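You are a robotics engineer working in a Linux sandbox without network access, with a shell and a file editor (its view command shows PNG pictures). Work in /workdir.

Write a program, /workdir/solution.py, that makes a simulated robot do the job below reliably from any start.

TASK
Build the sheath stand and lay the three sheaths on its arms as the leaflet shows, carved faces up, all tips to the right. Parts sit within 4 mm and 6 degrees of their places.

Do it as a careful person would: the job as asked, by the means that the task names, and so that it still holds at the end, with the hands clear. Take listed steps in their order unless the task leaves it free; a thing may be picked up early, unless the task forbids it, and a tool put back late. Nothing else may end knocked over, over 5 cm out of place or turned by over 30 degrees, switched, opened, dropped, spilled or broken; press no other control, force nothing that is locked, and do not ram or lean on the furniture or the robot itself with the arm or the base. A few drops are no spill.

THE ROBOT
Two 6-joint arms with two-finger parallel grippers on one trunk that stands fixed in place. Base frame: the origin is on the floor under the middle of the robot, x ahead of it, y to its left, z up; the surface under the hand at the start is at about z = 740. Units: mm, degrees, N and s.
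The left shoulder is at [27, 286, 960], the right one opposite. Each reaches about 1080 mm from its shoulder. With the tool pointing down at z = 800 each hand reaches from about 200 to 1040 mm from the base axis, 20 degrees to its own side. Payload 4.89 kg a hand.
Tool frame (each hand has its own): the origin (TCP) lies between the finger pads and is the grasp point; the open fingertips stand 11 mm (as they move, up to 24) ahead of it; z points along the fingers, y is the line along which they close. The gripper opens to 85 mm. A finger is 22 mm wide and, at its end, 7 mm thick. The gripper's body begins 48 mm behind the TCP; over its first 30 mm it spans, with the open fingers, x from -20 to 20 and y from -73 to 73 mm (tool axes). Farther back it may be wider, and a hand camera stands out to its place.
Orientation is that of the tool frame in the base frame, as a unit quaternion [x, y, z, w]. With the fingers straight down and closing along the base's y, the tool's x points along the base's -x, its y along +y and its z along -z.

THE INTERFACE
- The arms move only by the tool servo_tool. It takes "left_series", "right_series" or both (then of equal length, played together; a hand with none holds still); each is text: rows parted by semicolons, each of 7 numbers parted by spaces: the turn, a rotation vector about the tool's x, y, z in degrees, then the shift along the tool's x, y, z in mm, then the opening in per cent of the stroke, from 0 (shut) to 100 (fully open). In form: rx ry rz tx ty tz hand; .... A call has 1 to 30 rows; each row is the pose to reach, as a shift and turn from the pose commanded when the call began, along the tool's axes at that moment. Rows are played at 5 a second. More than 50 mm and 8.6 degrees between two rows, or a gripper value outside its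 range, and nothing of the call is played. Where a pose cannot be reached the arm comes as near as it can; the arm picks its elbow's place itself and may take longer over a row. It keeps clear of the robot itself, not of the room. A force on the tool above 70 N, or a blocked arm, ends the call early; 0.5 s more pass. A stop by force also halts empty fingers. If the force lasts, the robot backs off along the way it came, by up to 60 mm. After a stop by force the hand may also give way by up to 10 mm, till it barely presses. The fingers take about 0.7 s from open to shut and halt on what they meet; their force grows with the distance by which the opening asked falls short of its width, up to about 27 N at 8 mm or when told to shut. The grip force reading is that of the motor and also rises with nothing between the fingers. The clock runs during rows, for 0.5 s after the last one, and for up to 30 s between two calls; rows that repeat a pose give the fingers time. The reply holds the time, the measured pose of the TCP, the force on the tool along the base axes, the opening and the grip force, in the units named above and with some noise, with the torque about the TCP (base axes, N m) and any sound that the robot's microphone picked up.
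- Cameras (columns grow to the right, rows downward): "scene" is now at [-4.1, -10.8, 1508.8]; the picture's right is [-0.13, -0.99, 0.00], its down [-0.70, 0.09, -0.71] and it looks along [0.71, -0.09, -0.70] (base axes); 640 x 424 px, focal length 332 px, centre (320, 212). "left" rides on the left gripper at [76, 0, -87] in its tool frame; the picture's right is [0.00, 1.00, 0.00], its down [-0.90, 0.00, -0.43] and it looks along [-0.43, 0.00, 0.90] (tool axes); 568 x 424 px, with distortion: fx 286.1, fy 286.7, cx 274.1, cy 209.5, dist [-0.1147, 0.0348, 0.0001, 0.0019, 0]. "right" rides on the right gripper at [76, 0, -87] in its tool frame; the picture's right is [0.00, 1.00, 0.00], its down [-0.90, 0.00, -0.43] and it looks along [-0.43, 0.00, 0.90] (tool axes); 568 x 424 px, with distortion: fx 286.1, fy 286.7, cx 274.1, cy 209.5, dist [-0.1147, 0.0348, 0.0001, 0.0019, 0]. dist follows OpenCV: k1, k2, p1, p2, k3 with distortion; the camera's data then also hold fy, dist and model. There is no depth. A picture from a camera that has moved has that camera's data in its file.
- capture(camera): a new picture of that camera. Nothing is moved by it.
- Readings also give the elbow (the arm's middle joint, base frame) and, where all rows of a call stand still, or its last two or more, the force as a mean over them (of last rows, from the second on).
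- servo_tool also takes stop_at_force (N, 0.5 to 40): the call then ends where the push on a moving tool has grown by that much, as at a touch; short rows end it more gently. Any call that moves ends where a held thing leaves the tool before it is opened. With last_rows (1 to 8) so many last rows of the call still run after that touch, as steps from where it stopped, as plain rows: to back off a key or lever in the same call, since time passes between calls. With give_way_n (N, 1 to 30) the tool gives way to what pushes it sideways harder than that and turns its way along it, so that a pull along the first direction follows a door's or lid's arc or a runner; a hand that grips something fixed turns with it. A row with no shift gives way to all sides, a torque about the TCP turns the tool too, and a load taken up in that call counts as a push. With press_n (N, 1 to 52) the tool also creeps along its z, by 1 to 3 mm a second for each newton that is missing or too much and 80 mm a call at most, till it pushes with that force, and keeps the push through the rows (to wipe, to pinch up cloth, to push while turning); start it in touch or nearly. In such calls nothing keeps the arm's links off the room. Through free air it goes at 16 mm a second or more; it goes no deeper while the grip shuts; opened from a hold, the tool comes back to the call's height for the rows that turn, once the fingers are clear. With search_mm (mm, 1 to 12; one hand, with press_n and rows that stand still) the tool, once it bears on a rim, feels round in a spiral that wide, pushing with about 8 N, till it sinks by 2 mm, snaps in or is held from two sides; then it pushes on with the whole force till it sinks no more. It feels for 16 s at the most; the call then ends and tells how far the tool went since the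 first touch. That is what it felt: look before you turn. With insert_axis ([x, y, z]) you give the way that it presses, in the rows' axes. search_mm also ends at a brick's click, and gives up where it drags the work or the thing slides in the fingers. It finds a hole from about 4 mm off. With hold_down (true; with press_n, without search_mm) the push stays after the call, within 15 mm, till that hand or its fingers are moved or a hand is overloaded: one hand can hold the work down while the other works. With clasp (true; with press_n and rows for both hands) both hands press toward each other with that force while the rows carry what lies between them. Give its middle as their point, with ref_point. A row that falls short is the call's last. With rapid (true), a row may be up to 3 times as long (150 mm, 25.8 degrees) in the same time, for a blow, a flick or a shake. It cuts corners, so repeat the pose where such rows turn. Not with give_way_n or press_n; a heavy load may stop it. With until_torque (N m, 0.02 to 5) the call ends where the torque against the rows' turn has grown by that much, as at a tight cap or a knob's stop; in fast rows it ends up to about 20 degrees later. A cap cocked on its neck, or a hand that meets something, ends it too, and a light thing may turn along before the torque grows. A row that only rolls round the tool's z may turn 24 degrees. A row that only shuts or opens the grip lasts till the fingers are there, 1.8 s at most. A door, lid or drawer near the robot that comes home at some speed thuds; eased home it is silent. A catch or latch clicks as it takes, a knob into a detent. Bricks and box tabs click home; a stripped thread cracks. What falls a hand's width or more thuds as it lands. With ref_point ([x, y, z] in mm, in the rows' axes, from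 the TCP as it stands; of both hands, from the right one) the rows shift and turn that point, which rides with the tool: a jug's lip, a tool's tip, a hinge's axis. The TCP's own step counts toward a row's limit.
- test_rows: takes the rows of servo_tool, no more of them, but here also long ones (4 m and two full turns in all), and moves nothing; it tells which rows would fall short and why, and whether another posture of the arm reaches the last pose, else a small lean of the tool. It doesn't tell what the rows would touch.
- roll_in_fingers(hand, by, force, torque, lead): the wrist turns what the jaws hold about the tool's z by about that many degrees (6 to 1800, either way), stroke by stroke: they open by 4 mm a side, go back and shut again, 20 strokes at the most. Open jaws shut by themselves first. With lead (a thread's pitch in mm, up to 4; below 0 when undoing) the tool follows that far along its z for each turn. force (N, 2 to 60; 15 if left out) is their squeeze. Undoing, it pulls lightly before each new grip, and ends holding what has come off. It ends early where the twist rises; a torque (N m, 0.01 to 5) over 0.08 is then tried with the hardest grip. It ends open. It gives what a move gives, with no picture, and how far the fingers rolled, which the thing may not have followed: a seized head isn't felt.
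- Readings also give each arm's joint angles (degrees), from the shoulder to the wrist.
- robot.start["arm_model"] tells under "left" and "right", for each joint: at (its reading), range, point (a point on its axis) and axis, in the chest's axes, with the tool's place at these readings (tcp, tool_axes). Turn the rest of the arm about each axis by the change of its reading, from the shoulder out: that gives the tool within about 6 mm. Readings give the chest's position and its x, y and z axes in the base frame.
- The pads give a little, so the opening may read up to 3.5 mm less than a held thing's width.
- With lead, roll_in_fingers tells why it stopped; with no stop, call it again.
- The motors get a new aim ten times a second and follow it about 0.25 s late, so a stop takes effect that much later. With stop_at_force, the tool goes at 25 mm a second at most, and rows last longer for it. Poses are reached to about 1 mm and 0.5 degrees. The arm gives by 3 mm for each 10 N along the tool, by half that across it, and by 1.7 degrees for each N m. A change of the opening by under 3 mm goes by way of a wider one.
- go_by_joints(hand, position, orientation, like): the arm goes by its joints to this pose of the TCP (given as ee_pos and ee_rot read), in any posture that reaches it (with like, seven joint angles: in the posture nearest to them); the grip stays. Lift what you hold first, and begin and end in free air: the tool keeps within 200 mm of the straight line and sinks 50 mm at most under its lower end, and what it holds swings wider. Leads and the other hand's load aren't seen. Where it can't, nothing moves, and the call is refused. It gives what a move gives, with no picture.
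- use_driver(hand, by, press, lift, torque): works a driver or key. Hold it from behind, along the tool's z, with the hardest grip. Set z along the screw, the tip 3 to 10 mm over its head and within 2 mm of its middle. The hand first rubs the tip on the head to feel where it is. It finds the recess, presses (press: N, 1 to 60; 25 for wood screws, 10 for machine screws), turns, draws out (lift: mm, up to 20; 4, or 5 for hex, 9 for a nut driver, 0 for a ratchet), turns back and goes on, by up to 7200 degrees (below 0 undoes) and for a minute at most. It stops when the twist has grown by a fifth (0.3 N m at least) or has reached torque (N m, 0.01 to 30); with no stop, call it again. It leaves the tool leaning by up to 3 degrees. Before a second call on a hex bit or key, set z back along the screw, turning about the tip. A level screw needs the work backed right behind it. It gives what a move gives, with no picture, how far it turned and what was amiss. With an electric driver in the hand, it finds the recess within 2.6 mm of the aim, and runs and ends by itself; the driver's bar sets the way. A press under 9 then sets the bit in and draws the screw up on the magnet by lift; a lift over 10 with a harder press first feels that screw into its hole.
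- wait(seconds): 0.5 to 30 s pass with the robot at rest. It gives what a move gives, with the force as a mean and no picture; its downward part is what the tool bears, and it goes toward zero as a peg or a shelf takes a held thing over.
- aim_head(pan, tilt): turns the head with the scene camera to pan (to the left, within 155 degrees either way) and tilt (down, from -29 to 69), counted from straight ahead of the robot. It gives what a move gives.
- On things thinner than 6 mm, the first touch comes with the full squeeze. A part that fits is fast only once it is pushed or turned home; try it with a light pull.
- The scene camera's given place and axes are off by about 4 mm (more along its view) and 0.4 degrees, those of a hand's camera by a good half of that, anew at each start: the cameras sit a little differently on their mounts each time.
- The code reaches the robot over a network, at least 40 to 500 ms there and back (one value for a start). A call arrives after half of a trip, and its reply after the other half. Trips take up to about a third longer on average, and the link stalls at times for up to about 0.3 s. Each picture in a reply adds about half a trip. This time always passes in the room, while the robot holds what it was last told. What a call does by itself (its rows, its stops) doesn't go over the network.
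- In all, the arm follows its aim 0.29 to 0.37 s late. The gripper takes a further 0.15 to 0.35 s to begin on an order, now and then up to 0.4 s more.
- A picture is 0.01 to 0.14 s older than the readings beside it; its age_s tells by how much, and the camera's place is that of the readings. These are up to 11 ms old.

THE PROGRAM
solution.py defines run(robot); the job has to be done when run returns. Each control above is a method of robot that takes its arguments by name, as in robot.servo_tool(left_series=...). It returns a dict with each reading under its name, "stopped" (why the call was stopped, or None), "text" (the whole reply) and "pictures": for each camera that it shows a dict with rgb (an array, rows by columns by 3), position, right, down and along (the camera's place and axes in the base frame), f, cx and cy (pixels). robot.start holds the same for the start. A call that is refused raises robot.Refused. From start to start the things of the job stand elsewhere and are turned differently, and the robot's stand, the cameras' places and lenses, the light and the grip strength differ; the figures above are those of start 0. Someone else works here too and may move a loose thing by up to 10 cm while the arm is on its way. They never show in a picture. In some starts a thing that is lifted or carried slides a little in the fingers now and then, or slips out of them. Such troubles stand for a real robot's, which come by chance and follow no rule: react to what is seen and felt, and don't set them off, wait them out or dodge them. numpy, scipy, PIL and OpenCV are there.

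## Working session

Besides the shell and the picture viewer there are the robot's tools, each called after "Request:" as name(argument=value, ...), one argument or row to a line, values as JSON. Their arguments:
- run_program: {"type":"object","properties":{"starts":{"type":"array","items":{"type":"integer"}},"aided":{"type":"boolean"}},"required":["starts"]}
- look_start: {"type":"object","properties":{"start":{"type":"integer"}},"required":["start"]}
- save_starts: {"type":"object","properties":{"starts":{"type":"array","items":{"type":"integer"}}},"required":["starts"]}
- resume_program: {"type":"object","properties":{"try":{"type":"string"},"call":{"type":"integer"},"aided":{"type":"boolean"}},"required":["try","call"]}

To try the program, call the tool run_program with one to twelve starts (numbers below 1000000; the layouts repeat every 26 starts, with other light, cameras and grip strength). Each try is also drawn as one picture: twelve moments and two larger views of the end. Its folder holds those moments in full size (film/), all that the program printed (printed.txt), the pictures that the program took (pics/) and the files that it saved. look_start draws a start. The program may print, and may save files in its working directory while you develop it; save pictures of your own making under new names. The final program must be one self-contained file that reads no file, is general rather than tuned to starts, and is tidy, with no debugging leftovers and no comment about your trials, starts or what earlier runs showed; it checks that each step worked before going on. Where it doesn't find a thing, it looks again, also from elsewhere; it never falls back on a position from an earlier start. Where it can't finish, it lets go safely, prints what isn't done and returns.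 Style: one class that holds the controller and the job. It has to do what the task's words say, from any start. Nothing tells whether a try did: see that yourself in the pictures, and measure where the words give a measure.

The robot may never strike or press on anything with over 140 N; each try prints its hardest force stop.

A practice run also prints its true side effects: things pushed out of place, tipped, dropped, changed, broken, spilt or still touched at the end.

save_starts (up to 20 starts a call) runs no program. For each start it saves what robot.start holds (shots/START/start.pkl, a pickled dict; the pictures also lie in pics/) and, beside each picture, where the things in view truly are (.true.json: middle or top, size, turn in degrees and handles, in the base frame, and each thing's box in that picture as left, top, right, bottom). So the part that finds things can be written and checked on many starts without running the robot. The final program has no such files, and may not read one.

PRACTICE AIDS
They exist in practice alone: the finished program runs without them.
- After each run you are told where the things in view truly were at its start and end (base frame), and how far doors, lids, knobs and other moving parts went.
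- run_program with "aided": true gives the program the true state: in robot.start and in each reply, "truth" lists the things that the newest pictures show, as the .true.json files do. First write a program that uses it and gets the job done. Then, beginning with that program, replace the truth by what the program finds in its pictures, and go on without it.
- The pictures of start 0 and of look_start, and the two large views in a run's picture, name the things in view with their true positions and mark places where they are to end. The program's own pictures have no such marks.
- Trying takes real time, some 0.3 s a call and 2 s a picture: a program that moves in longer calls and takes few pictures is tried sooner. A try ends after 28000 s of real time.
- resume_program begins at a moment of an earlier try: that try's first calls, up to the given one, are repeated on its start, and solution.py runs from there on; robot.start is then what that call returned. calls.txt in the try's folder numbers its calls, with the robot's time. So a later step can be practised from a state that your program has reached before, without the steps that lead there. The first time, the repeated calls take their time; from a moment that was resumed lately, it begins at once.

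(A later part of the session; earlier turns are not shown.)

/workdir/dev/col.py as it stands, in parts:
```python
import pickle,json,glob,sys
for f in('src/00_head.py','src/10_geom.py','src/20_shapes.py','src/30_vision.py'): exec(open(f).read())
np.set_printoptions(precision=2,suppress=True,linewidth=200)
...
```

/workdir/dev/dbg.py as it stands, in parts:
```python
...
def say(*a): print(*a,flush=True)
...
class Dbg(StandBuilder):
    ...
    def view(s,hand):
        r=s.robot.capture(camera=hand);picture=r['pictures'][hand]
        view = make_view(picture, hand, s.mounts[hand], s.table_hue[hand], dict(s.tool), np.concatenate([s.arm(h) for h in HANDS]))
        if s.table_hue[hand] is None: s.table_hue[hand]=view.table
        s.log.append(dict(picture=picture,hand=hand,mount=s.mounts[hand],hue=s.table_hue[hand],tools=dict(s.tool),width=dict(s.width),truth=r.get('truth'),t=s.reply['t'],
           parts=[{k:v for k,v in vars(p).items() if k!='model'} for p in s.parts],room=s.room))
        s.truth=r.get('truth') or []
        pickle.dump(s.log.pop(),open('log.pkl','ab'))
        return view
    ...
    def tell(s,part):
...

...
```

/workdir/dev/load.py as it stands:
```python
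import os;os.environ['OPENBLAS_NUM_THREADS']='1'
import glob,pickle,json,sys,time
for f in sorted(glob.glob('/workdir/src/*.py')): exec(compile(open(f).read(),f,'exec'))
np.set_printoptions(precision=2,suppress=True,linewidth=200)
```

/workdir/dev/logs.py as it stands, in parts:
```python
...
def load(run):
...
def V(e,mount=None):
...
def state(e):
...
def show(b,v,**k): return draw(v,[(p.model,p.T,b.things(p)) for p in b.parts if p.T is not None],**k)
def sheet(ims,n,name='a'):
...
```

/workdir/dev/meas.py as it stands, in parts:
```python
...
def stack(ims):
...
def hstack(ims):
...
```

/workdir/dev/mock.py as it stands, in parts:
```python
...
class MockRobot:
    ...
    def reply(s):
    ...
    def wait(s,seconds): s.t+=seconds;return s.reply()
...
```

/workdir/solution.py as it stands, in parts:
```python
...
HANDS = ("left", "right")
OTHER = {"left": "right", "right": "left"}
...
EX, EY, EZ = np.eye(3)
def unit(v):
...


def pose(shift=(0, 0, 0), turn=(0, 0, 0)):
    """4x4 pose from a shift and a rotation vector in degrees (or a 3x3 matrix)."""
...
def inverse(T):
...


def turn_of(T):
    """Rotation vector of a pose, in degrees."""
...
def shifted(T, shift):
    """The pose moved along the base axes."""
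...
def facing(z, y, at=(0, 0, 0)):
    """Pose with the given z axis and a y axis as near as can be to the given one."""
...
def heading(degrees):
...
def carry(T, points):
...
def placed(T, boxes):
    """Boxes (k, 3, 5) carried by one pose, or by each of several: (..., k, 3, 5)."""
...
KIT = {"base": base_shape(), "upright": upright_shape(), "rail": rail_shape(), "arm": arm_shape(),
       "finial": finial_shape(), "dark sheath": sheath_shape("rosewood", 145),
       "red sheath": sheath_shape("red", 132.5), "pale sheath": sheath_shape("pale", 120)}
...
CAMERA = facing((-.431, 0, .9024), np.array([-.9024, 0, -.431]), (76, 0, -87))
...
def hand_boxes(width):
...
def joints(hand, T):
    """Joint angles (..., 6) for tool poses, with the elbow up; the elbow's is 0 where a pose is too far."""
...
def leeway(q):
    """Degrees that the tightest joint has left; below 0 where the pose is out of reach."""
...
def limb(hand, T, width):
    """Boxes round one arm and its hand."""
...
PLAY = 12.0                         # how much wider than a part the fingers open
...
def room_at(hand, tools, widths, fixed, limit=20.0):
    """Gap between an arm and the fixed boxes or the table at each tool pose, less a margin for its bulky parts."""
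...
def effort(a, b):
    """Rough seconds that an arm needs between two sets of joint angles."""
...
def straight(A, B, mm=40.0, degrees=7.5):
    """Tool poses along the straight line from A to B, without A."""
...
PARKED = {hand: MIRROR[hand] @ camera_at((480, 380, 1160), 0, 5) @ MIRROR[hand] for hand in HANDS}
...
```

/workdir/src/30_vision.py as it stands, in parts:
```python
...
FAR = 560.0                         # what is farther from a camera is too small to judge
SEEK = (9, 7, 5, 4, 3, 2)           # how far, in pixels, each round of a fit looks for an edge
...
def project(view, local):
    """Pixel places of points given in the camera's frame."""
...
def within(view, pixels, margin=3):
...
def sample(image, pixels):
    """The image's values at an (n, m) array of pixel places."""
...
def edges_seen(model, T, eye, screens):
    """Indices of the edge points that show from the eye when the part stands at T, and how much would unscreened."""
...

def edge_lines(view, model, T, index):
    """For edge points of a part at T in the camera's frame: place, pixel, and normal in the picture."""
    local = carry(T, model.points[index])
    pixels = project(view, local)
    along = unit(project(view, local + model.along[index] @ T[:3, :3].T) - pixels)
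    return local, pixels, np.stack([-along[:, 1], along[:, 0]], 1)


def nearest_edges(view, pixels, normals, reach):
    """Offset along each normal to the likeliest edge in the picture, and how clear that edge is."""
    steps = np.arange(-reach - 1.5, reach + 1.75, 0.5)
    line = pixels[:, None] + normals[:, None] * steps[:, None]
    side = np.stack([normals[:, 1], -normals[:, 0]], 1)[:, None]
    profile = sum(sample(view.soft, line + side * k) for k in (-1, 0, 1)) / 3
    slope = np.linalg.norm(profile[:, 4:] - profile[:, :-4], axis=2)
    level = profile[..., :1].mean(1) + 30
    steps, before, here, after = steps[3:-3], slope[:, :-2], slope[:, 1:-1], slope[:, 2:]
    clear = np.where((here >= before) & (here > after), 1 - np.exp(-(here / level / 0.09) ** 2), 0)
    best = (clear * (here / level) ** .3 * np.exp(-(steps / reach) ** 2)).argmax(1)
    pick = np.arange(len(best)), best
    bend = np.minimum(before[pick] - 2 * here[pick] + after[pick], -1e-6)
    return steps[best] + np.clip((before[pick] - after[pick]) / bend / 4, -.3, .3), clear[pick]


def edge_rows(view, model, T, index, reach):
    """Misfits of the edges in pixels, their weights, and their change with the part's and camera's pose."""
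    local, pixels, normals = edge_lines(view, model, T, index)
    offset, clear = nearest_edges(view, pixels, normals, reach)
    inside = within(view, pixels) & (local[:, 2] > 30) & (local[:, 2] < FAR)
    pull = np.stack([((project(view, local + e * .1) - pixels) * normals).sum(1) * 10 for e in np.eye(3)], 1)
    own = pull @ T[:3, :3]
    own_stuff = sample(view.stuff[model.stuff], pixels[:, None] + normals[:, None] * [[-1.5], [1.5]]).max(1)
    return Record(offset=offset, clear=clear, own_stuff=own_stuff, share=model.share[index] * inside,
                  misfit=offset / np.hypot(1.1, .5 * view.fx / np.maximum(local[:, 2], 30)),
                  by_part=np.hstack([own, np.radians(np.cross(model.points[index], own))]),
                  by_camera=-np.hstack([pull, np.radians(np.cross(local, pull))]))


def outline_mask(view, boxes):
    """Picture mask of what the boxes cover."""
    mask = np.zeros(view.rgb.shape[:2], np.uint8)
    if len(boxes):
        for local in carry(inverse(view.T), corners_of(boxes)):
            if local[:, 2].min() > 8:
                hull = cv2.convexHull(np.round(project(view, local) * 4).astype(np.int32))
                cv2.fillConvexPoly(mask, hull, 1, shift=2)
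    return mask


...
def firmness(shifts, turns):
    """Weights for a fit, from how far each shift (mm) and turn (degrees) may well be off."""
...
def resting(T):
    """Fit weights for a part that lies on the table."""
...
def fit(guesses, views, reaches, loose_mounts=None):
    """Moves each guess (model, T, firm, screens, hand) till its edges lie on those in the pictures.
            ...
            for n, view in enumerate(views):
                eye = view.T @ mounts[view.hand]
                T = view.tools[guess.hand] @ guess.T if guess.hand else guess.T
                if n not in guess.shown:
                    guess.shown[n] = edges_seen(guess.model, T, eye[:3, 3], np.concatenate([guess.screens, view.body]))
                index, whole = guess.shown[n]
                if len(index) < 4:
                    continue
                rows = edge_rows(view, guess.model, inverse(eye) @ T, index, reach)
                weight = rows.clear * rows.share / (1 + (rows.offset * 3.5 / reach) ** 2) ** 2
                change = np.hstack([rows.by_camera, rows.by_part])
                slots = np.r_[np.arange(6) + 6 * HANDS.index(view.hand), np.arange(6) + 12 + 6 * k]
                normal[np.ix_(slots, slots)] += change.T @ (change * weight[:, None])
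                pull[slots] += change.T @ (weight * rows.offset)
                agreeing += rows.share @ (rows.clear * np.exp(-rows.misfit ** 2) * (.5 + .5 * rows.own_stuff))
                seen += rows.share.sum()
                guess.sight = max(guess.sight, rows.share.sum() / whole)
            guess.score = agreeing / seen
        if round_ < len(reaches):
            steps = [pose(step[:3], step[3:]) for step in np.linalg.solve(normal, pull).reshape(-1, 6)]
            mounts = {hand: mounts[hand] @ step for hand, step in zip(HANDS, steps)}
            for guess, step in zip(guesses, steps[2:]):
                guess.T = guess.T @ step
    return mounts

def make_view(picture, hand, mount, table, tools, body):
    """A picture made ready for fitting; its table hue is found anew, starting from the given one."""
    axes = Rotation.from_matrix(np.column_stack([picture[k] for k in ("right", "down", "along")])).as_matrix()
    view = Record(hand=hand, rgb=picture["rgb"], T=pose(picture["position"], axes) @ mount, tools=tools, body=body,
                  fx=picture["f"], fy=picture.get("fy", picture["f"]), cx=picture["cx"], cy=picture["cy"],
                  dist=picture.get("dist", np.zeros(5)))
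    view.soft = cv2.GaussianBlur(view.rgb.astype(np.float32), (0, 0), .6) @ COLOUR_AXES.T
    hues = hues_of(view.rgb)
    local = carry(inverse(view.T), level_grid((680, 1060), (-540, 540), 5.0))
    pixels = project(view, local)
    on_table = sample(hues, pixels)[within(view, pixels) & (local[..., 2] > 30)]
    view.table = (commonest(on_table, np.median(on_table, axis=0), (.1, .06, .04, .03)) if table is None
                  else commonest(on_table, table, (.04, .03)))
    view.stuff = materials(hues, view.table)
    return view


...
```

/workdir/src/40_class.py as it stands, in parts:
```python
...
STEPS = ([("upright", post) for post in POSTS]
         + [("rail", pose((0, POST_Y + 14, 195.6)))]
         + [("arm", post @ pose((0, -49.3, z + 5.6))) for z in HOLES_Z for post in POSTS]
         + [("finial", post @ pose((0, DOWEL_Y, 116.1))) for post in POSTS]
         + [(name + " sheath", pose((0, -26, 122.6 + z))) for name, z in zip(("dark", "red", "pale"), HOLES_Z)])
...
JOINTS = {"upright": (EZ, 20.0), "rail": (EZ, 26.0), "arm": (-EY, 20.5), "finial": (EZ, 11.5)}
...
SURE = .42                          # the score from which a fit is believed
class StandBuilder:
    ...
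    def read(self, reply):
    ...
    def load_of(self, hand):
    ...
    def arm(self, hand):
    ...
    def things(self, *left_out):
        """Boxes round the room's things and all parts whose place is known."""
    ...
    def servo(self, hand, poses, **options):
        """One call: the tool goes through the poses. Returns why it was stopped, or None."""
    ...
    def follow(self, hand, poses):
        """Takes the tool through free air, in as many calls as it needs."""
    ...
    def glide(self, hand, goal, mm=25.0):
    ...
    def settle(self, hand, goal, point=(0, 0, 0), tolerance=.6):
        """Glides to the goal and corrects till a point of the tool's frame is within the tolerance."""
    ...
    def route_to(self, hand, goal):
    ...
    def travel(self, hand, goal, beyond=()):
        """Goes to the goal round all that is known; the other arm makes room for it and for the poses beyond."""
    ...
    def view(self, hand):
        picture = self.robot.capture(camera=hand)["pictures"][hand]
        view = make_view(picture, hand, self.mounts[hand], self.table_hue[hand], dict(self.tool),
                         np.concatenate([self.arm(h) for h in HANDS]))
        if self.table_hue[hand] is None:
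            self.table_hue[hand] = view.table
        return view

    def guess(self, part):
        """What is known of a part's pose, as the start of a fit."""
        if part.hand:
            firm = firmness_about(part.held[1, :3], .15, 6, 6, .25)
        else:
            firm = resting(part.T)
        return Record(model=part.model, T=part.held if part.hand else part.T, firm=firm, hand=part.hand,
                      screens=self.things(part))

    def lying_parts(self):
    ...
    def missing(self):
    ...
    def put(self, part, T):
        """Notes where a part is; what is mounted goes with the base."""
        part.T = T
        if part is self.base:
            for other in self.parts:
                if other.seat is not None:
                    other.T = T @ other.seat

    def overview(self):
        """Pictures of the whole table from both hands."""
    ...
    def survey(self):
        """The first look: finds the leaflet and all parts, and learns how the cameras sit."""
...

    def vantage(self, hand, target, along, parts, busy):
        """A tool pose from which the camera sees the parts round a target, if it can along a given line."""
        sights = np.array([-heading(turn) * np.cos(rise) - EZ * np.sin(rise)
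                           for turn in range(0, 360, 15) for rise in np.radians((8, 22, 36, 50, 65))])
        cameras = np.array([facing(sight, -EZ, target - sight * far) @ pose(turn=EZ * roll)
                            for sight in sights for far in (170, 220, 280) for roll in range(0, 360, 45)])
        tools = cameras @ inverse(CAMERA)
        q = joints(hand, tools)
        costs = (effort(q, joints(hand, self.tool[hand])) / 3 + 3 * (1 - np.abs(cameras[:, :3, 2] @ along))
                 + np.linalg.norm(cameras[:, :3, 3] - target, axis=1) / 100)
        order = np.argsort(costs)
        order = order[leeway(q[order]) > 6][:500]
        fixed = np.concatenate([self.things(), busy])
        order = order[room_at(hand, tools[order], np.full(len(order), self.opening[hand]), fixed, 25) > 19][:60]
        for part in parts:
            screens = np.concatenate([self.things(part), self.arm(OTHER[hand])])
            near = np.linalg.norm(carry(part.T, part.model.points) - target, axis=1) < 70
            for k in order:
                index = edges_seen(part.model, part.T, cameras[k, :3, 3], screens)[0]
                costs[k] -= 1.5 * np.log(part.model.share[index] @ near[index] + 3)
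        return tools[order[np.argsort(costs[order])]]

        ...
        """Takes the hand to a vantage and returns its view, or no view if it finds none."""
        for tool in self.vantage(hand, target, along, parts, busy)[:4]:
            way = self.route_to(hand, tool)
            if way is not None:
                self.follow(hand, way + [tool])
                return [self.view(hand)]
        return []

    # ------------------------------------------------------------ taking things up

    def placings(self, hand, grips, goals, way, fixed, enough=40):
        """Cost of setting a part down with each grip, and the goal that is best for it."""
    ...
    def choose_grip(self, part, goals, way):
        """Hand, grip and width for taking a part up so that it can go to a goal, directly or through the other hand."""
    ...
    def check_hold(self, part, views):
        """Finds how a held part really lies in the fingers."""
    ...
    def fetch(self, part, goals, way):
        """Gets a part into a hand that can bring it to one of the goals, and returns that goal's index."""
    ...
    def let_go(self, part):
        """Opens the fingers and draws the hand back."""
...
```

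```bash
cd /workdir && python3 - <<'E'
p='src/30_vision.py';s=open(p).read()
a=s.index('def edge_lines');b=s.index('def nearest_edges')
s=s[:a]+'''def edge_lines(view, model, T, index):
    """For edge points of a part at T in the camera's frame: where they show, how far each can be trusted,
    and how it moves across its edge with the part's and the camera's pose."""
    local = carry(T, model.points[index])
    pixels = project(view, local)
    along = unit(project(view, local + model.along[index] @ T[:3, :3].T) - pixels)
    normals = np.stack([-along[:, 1], along[:, 0]], 1)
    pull = ((project(view, local + np.eye(3)[:, None] * .1) - pixels) * normals).sum(2).T * 10
    own = pull @ T[:3, :3]
    inside = within(view, pixels) & (local[:, 2] > 30) & (local[:, 2] < FAR)
    return Record(pixels=pixels, normals=normals, share=model.share[index] * inside,
                  blur=np.hypot(1, .5 * view.fx / np.maximum(local[:, 2], 30)),
                  by_part=np.hstack([own, np.radians(np.cross(model.points[index], own))]),
                  by_camera=-np.hstack([pull, np.radians(np.cross(local, pull))]))


'''+s[b:]
a=s.index('def edge_rows');b=s.index('def outline_mask')
s=s[:a]+s[b:]
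s=s.replace('''                rows = edge_rows(view, guess.model, inverse(eye) @ T, index, reach)
                weight = rows.clear * rows.share / (1 + (rows.offset * 3.5 / reach) ** 2) ** 2
''','''                rows = edge_lines(view, guess.model, inverse(eye) @ T, index)
                offset, clear = nearest_edges(view, rows.pixels, rows.normals, reach)
                weight = clear * rows.share / rows.blur ** 2 / (1 + (offset * 3.5 / reach) ** 2) ** 2
''')
s=s.replace('''change.T @ (weight * rows.offset)
                agreeing += rows.share @ (rows.clear * np.exp(-rows.misfit ** 2) * (.5 + .5 * rows.own_stuff))
''','''change.T @ (weight * offset)
                beside = rows.pixels[:, None] + rows.normals[:, None] * [[-1.5], [1.5]]
                own_stuff = sample(view.stuff[guess.model.stuff], beside).max(1)
                agreeing += rows.share @ (clear * np.exp(-(offset / rows.blur / 1.1) ** 2) * (.5 + .5 * own_stuff))
''')
s=s.replace('''def make_view(''','''def weights_from(view, eye, model, T, screens):
    """The fit weights that a picture from the eye's pose would give for a part at T."""
    rows = edge_lines(view, model, inverse(eye) @ T, edges_seen(model, T, eye[:3, 3], screens)[0])
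    return rows.by_part.T @ (rows.by_part * (rows.share / rows.blur ** 2 / 2)[:, None])


def doubt(weights, point):
    """How far a point of a part may well be off, in mm, under these fit weights."""
    change = np.hstack([np.eye(3), np.radians(np.cross(np.eye(3), point)).T])
    return np.sqrt(np.trace(change @ inverse(weights) @ change.T))


def make_view(''')
open(p,'w').write(s)

p='src/40_class.py';s=open(p).read()
s=s.replace('''            self.table_hue[hand] = view.table
        return view''','''            self.table_hue[hand] = view.table
        self.lens = view
        return view''')
s=s.replace('''        else:
            firm = resting(part.T)
''','''        elif part.seat is not None:
            firm = firmness((2, 2, .15), (.3, .3, 1.5)) if part.name == "upright" else firmness(2, 3)
        else:
            firm = resting(part.T)
''')
s=s.replace('''        part.T = T
        if part is self.base:
            for other in self.parts:
                if other.seat is not None:
                    other.T = T @ other.seat
''','''        if part is self.base:
            for other in self.parts:
                if other.seat is not None:
                    other.T = T @ other.seat
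        part.T = T
''')
a=s.index('    def vantage');b=s.index('    # ------------------------------------------------------------ taking things up')
s=s[:a]+'''    def vantages(self, hand, target, parts, busy):
        """Tool poses from which the camera tells best how the parts lie round a target, the best first."""
        sights = [-heading(turn) * np.cos(rise) - EZ * np.sin(rise)
                  for turn in range(0, 360, 15) for rise in np.radians((22, 36, 50, 65))]
        places = np.array([facing(sight, -EZ, target - sight * far) for sight in sights for far in (170, 220, 280)])
        tools = places[:, None] @ np.array([pose(turn=EZ * roll) for roll in range(0, 360, 30)]) @ inverse(CAMERA)
        q = joints(hand, tools)
        costs = np.where(leeway(q) > 6, effort(q, joints(hand, self.tool[hand])) / 30, np.inf)
        reached = np.isfinite(costs)
        costs[reached] += np.where(room_at(hand, tools[reached], np.full(reached.sum(), self.opening[hand]),
                                           np.concatenate([self.things(), busy]), 25) > 19, 0, np.inf)
        tools, costs = tools[np.arange(len(tools)), costs.argmin(1)], costs.min(1)
        order = np.argsort(costs)[:min(np.isfinite(costs).sum(), 120)]
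        for part in parts:
            guess, point = self.guess(part), carry(inverse(part.T), target)
            screens = np.concatenate([guess.screens, self.arm(OTHER[hand])])
            known = guess.firm + weights_from(self.lens, self.tool[OTHER[hand]] @ CAMERA, part.model, part.T, screens) / 4
            for k in order:
                own = np.concatenate([screens, placed(tools[k], hand_boxes(self.opening[hand]))])
                costs[k] += doubt(known + weights_from(self.lens, tools[k] @ CAMERA, part.model, part.T, own), point)
        return tools[order[np.argsort(costs[order])]]

    def take_vantage(self, hand, target, parts, busy):
        """Takes the hand to where it sees the parts round a target well. Returns whether it found such a place."""
        for tool in self.vantages(hand, target, parts, busy)[:5]:
            way = self.route_to(hand, tool)
            if way is not None:
                self.follow(hand, way + [tool])
                return True
        return False

'''+s[b:]
s+='''
    # ------------------------------------------------------------ building

    def hosts_of(self, name, seat):
        """The parts that take or bear a part at this seat."""
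        if name == "upright":
            return [self.base]
        uprights = sorted((part for part in self.parts if part.name == "upright"), key=lambda part: part.seat[0, 3])
        return [part for part in uprights if part.seat[0, 3] * seat[0, 3] >= 0]

    def place_of(self, seat, hosts):
        """Where a seat now is, going by the parts that bear it."""
        if hosts[0] is self.base:
            return self.base.T @ seat
        frames = [host.T @ inverse(host.seat) for host in hosts]
        if len(hosts) == 1:
            return frames[0] @ seat
        left, right = (carry(frame, seat[:3, 3] + EX * host.seat[0, 3]) for frame, host in zip(frames, hosts))
        return facing(EZ, np.cross(EZ, right - left), (left + right) / 2) @ pose(turn=seat[:3, :3])

    def align(self, part, hosts):
        """Measures a held part and the parts that are to take it, with both cameras."""
        views = [self.view(hand) for hand in HANDS]
        score = self.check_hold(part, views)
        base = self.guess(self.base)
        fit([base], views, SEEK)
        if base.sight > .5 and base.score > SURE:
            self.put(self.base, base.T)
        guesses = [self.guess(one) for one in (part, *hosts)]
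        fit(guesses, views, (6, 5, 4, 3, 2, 2), firmness(.4, .06))
        part.held, part.T = guesses[0].T, self.tool[part.hand] @ guesses[0].T
        for host, guess in zip(hosts, guesses[1:]):
            self.put(host, guess.T)
        return [score, base.score, base.sight] + [guess.score for guess in guesses]
'''
open(p,'w').write(s)
p='dev/dbg.py';s=open(p).read()
s=s.replace("        s.truth=r.get","        s.lens=view\n        s.truth=r.get").replace("room=s.room))","room=s.room,zone=s.zone))")
open(p,'w').write(s)
E
cat > dev/e4.py <<'E'
def prepare(s,name,seat):
    axis,depth=JOINTS[name];hosts=s.hosts_of(name,seat)
    out=s.base.T[:3,:3]@axis;way=np.array([out*depth,out*(depth+20)])
    parts=[p for p in s.lying_parts() if p.name==name]
    goals=s.place_of(seat,hosts)@KIT[name].twins
    plans=[s.choose_grip(p,goals,way) for p in parts]
    part=parts[np.argmin([p.cost if p else 1e9 for p in plans])]
    k=s.fetch(part,goals,way);seat=seat@part.model.twins[k];hand=part.hand
    tool=lambda d: shifted(s.place_of(seat,hosts),out*d)@inverse(part.held)
    s.travel(hand,tool(depth+20),[tool(0)])
    tip=part.model.corners[(part.model.corners@axis)<(part.model.corners@axis).min()+1].mean(0)
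    s.take_vantage(OTHER[hand],carry(shifted(s.place_of(seat,hosts),out*(depth+8)),tip),[part,*hosts],np.concatenate([limb(hand,tool(d),part.width+PLAY) for d in(0,depth+20)]))
    return part,seat,hosts,tip
def mean(s,h):
    r=s.robot.wait(seconds=.6);s.read(r);return np.array(r.get(h+'_mean force',r[h+'_contact_force']))
def probe(s,part,seat,hosts,tip,off,force,into):
    axis,depth=JOINTS[part.name];hand=part.hand;out=s.base.T[:3,:3]@axis;R=s.base.T[:3,:3]
    tool=lambda d: shifted(s.place_of(seat,hosts),out*d+R@off)@inverse(part.held)
    s.glide(hand,tool(depth+7),10)
    h0=part.held;S0=s.place_of(seat,hosts)
    sc=s.align(part,hosts);S=s.place_of(seat,hosts)
    err=lambda:R.T@(carry(part.T,tip)-carry(S,tip))
    say(' align',np.array(sc),'hold',carry(part.held,tip)-carry(h0,tip),turn_of(part.held@inverse(h0)),'seat',R.T@(S-S0)[:3,3],turn_of(inverse(S0)@S))
    s.settle(hand,tool(depth+2.5),carry(part.held,tip),.65);f0=mean(s,hand);e0=err()
    T=s.tool[hand];G=shifted(T,-out*(into+2.5))
    st=s.servo(hand,straight(T,G,1.5)+[G],stop_at_force=force);f=mean(s,hand)
    say('PROBE',part.name,np.array(off),'from',e0,turn_of(inverse(S)@part.T),'to',err(),'STOP' if st else 'free','dF',R.T@(f-f0),s.reply['t'])
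    return err()@axis
def trial(s,name,seat,offs,force,into):
    part,seat,hosts,tip=prepare(s,name,seat);axis,depth=JOINTS[name];hand=part.hand;out=s.base.T[:3,:3]@axis
    def back():
        left=(part.T-s.place_of(seat,hosts))[:3,3]@out
        s.glide(hand,shifted(s.tool[hand],out*(depth+5-left)),4)
    for off in offs:
        probe(s,part,seat,hosts,tip,off,force,into);back()
    u=np.roll(np.abs(axis),1);v=np.roll(np.abs(axis),2)
    for a,b in ((0,0),(0,0),(.8,0),(-.8,0),(0,.8),(0,-.8)):
        if probe(s,part,seat,hosts,tip,u*a+v*b,force,depth+.5)<2: break
        back()
    else: raise RuntimeError('not in')
    s.let_go(part);part.seat=seat;s.view(OTHER[hand]);s.tell(part);s.tell(s.base)
def run(robot):
    b=Dbg(robot);b.survey();say('survey',b.reply['t'],[p.name for p in b.missing()])
    trial(b,*STEPS[0],[(1,0,0),(-1,0,0),(1.6,0,0),(-1.6,0,0),(0,1,0),(0,-1,0),(0,1.6,0),(0,-1.6,0)],7,7)
    trial(b,*STEPS[1],[],5,7)
    trial(b,*STEPS[2],[(1.2,0,0),(-1.2,0,0),(0,1,0),(0,-1,0)],4,19)
    trial(b,*STEPS[3],[(0,0,0),(1,0,0),(-1,0,0),(0,0,1),(0,0,-1),(0,0,1.7),(0,0,-1.7),(1.7,0,0)],2,6)
    trial(b,*STEPS[7],[(0,0,0),(1,0,0),(0,0,1),(0,0,-1),(2.5,0,0)],2,6)
    trial(b,*STEPS[9],[(1,0,0),(0,1,0),(-1.8,0,0),(0,-1.8,0)],4,7)
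E
cat src/*.py dev/dbg.py dev/e4.py > solution.py; cat > dev/t.py <<'E'
exec(open('dev/logs.py').read())
L=load('008');b=state(L[10]);b.lens=V(L[10]);part=b.load_of('left');b.opening['right']=85
b.tool['right']=PARKED['right']
t=time.time();T=b.vantages('right',carry(part.T,-EZ*120),[part,b.base],b.arm('left'));print(time.time()-t);print((T@CAMERA)[:5,:3,3]-carry(part.T,-EZ*120))
print(b.check_hold(part,[V(L[9]),V(L[10])]))
E
python3 dev/t.py
```

```text
1.8794708251953125
[[-171.92  -46.07  129.31]
 [-154.14  -88.99  129.31]
 [-155.87  -89.99  214.49]
 [-218.81  -58.63  164.58]
 [-196.18 -113.26  164.58]]
0.6466454742160737
```

Request:
run_program(
  starts=[2],
  aided=true,
)

```text
start 2: the program crashed; ended at 236 s after 120 calls; force stops 0; side effects: st post1 is still touched; picture: runs/011_start2/film.png
truly, at the start (base frame, mm): stand base middle [896.0, -27.0, 754.0], turned -93.0 degrees; stand upright middle [739.0, 219.0, 750.0], turned 97.0 degrees; brass finial middle [1004.0, 246.0, 755.0], turned 167.0 degrees; stand arm middle [646.0, 144.0, 751.0], turned -73.0 degrees; stand arm middle [760.0, 131.0, 751.0], turned -100.0 degrees; stand arm middle [759.0, 74.0, 751.0], turned -105.0 degrees; stand upright middle [755.0, 344.0, 750.0], turned 100.0 degrees; brass finial middle [940.0, 220.0, 755.0], turned 13.0 degrees; stand arm middle [712.0, 9.0, 751.0], turned -69.0 degrees; stand arm middle [745.0, -85.0, 751.0], turned -79.0 degrees; stand arm middle [720.0, -156.0, 751.0], turned 63.0 degrees; stand rail middle [720.0, 494.0, 753.0], turned -37.0 degrees; dark finished sheath middle [951.0, -389.0, 750.0], turned -3.0 degrees; red finished sheath middle [761.0, -226.0, 750.0], turned -176.0 degrees; pale finished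 sheath middle [855.0, -316.0, 750.0], turned 180.0 degrees
truly, at the end (base frame, mm): stand base middle [896.0, -26.0, 754.0], turned -93.0 degrees; stand upright middle [929.0, 47.0, 861.0], turned -94.0 degrees; brass finial middle [1004.0, 246.0, 755.0], turned 167.0 degrees; stand arm middle [646.0, 144.0, 751.0], turned -73.0 degrees; stand arm middle [760.0, 131.0, 751.0], turned -100.0 degrees; stand arm middle [759.0, 74.0, 751.0], turned -105.0 degrees; stand upright middle [734.0, 103.0, 879.0], turned 67.0 degrees; brass finial middle [940.0, 220.0, 755.0], turned 13.0 degrees; stand arm middle [712.0, 9.0, 751.0], turned -69.0 degrees; stand arm middle [745.0, -85.0, 751.0], turned -79.0 degrees; stand arm middle [720.0, -156.0, 751.0], turned 63.0 degrees; stand rail middle [720.0, 494.0, 753.0], turned -37.0 degrees; dark finished sheath middle [951.0, -389.0, 750.0], turned -3.0 degrees; red finished sheath middle [761.0, -226.0, 750.0], turned -176.0 degrees; pale finished sheath middle [855.0, -316.0, 750.0], turned 180.0 degrees; stand leaflet middle [1133.0, -19.0, 873.0], turned -81.0 degrees
  0.15  0.21] [-0.09 -0.25  0.02] seat [-0.29 -0.45 -0.01] [ 0.   -0.    0.09]
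PROBE upright [0 1 0] from [-0.66  0.52 22.11] [-0.25  0.12  0.14] to [-0.85 -0.09 19.09] STOP dF [ 0.64 -1.26  0.45] 148.1
 align [0.76 0.74 0.65 0.79 0.78] hold [0.36 0.12 0.01] [ 0.07 -0.08  0.08] seat [ 0.    0.06 -0.01] [ 0.   -0.   -0.03]
PROBE upright [ 0 -1  0] from [ 0.13 -0.97 22.82] [-0.21 -0.09  0.07] to [ 0.11 -0.68 12.92] free dF [-0.16  0.71 -0.49] 162.6
 align [0.75 0.75 0.67 0.79 0.78] hold [ 0.21  0.04 -0.67] [-0.06  0.56 -0.01] seat [-0.24 -0.89 -0.01] [ 0.   -0.    0.25]
PROBE upright [0.  1.6 0. ] from [ 0.38  1.2  22.  ] [-0.56 -0.01 -0.26] to [ 0.03 -0.01 12.8 ] free dF [-0.38 -2.06  0.47] 174.4
 align [0.77 0.75 0.65 0.79 0.78] hold [-0.3   0.24  0.03] [0.01 0.   0.07] seat [ 0.11  0.29 -0.01] [ 0.  -0.  -0.1]
PROBE upright [ 0.  -1.6  0. ] from [ 0.99 -1.39 22.44] [-0.11 -0.47 -0.06] to [ 1.03 -2.2  21.38] STOP dF [0.29 0.18 1.93] 191.3
 align [0.75 0.74 0.66 0.8  0.78] hold [ 0.38 -0.19 -0.4 ] [-0.03  0.06 -0.07] seat [-0.04  0.01 -0.01] [ 0.   -0.   -0.01]
PROBE upright [0. 0. 0.] from [-0.02 -0.05 22.17] [0.09 0.07 0.06] to [-1.    0.3   1.71] free dF [-0.09 -0.36  4.9 ] 205.9
   truth stand upright [929.0, 47.0, 861.0] -94.0 0 mine [927.87  47.34 862.64] [  0.12  -0.06 -93.12]
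   truth stand base [896.0, -26.0, 754.0] -93.0 0 mine [895.61 -26.9  753.96] [ -0.01  -0.04 -93.19]
Traceback (most recent call last):
  File "solution.py", line 1402, in run
    trial(b,*STEPS[1],[],5,7)
    ~~~~~^^^^^^^^^^^^^^^^^^^^
  File "solution.py", line 1387, in trial
    part,seat,hosts,tip=prepare(s,name,seat);axis,depth=JOINTS[name];hand=part.hand;out=s.base.T[:3,:3]@axis
                        ~~~~~~~^^^^^^^^^^^^^
  File "solution.py", line 1365, in prepare
    k=s.fetch(part,goals,way);seat=seat@part.model.twins[k];hand=part.hand
  File "solution.py", line 1275, in fetch
    self.hand_over(part, goals, way)
    ~~~~~~~~~~~~~~^^^^^^^^^^^^^^^^^^
  File "solution.py", line 1254, in hand_over
    self.travel(taker, backed(part.T @ plan.grip, STANDOFF))
    ~~~~~~~~~~~^^^^^^^^^^^^^^^^^^^^^^^^^^^^^^^^^^^^^^^^^^^^^
  File "solution.py", line 968, in travel
    raise RuntimeError(f"no free way for the {hand} arm")
RuntimeError: no free way for the right arm
```

```bash
cd /workdir && head -12 runs/011_start2/printed.txt | cut -c1-220; cat > dev/t.py <<'E'
exec(open('dev/logs.py').read())
L=load('011');print(len(L))
sheet([show(state(L[i]),V(L[i]),scale=1.6) for i in (13,14)],2)
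E
rm -f v/a.png; python3 dev/t.py
```

```text
survey 29.3 []
 align [0.72 0.76 0.66 0.76 0.78] hold [-0.3  -0.7  -0.05] [-0.2   0.01 -0.43] seat [ 0.34 -0.28 -0.01] [ 0.   -0.   -0.01]
PROBE upright [1 0 0] from [ 0.77  0.   22.85] [-0.19  0.16  0.08] to [ 0.7   0.   18.87] STOP dF [-0.27 -0.46 -0.14] 92.8
 align [0.72 0.75 0.66 0.8  0.78] hold [ 0.91  0.29 -0.85] [-0.28  0.62  0.05] seat [-0.09  0.01 -0.01] [ 0. -0. -0.]
PROBE upright [-1  0  0] from [-0.67 -0.01 21.93] [ 0.19 -0.13  0.32] to [-0.8   0.39 12.63] free dF [-0.08 -0.16 -0.09] 104.4
 align [0.76 0.74 0.65 0.79 0.78] hold [-0.88 -0.37  0.12] [ 0.01 -0.25 -0.11] seat [ 0.08  0.11 -0.01] [ 0.01 -0.    0.  ]
PROBE upright [1.6 0.  0. ] from [ 1.73  0.1  22.82] [ 0.05 -0.37 -0.22] to [ 1.61  0.18 21.66] STOP dF [ 0.05 -0.34  1.55] 118.4
 align [0.77 0.75 0.66 0.8  0.78] hold [-0.01 -0.01  0.24] [-0.02  0.06  0.08] seat [-0.01 -0.17 -0.01] [ 0.   -0.    0.01]
PROBE upright [-1.6  0.   0. ] from [-1.56 -1.21 23.2 ] [-0.28 -0.13 -0.2 ] to [-0.83 -0.54 14.62] free dF [0.47 0.21 1.44] 135.4
 align [0.76 0.75 0.66 0.77 0.79] hold [-0.11  0.15  0.21] [-0.09 -0.25  0.02] seat [-0.29 -0.45 -0.01] [ 0.   -0.    0.09]
PROBE upright [0 1 0] from [-0.66  0.52 22.11] [-0.25  0.12  0.14] to [-0.85 -0.09 19.09] STOP dF [ 0.64 -1.26  0.45] 148.1
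 align [0.76 0.74 0.65 0.79 0.78] hold [0.36 0.12 0.01] [ 0.07 -0.08  0.08] seat [ 0.    0.06 -0.01] [ 0.   -0.   -0.03]
29
```

View /workdir/v/a.png

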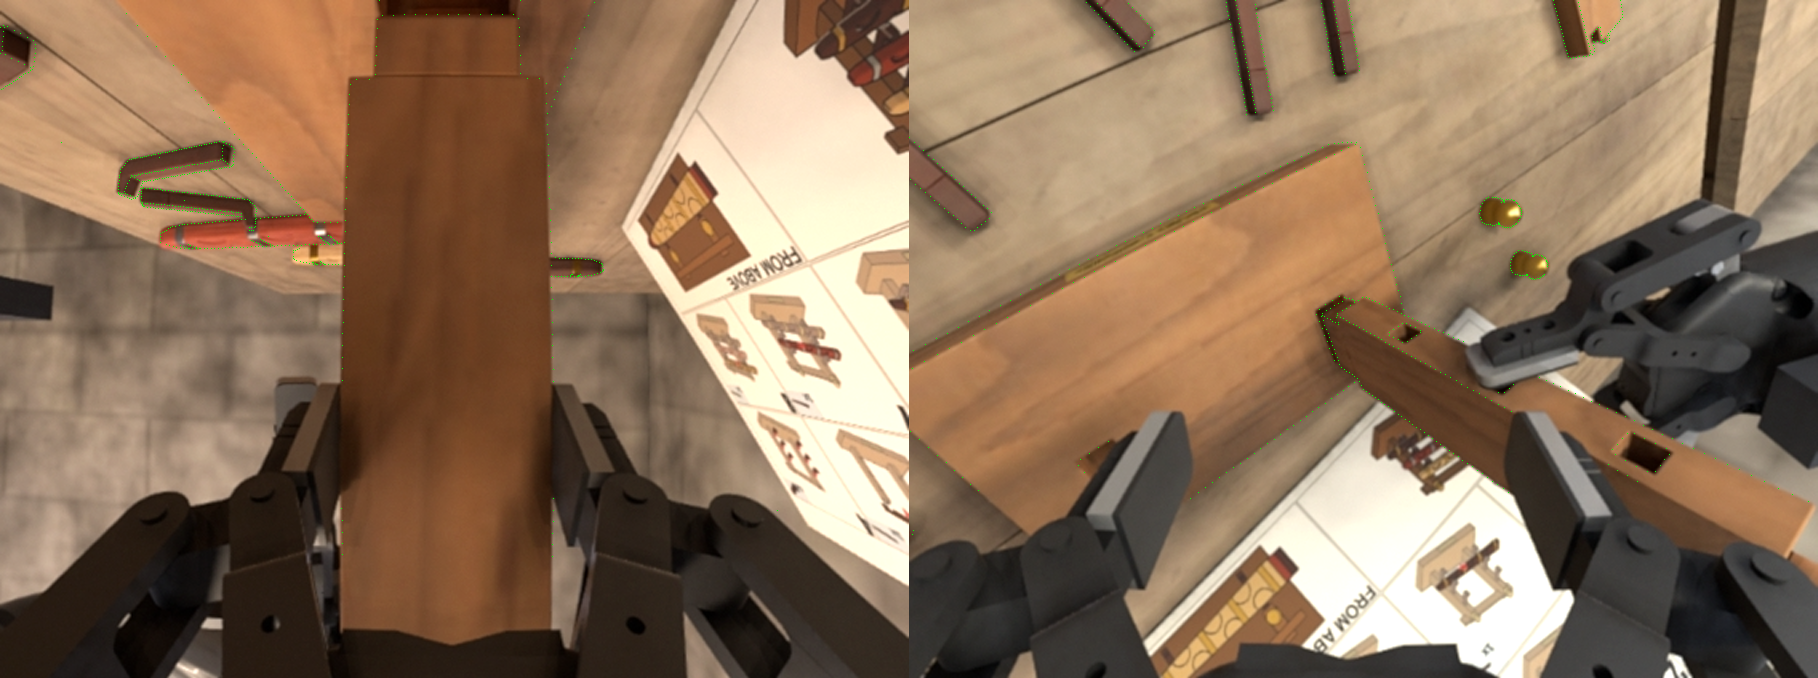

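```bash
cd /workdir && ls && ls dev src runs && wc -l src/*.py dev/*.py
```

```text
dev
pics
runs
shots
solution.py
src
start0
tab.py
v
dev:
col.py
dbg.py
det.py
e1.py
e2.py
e3.py
e4.py
fitdims.py
kin.py
kit0.py
lib0.py
load.py
logs.py
m1.py
meas.py
mock.py
sheet.py
t.py

runs:
003_start1
004_start2
005_start2
006_start23
007_start0
007_start1
007_start10
007_start12
007_start25
007_start6
008_start2
009_start2
010_start2
011_start2

src:
00_head.py
10_geom.py
20_shapes.py
25_robot.py
30_vision.py
35_grips.py
40_class.py
    12 src/00_head.py
   135 src/10_geom.py
   145 src/20_shapes.py
    88 src/25_robot.py
   320 src/30_vision.py
   157 src/35_grips.py
   459 src/40_class.py
    40 dev/col.py
    41 dev/dbg.py
    29 dev/det.py
    30 dev/e1.py
    52 dev/e2.py
    17 dev/e3.py
    49 dev/e4.py
    65 dev/fitdims.py
    21 dev/kin.py
    25 dev/kit0.py
    65 dev/lib0.py
     4 dev/load.py
    32 dev/logs.py
    15 dev/m1.py
    31 dev/meas.py
    60 dev/mock.py
     6 dev/sheet.py
     3 dev/t.py
  1901 total
```

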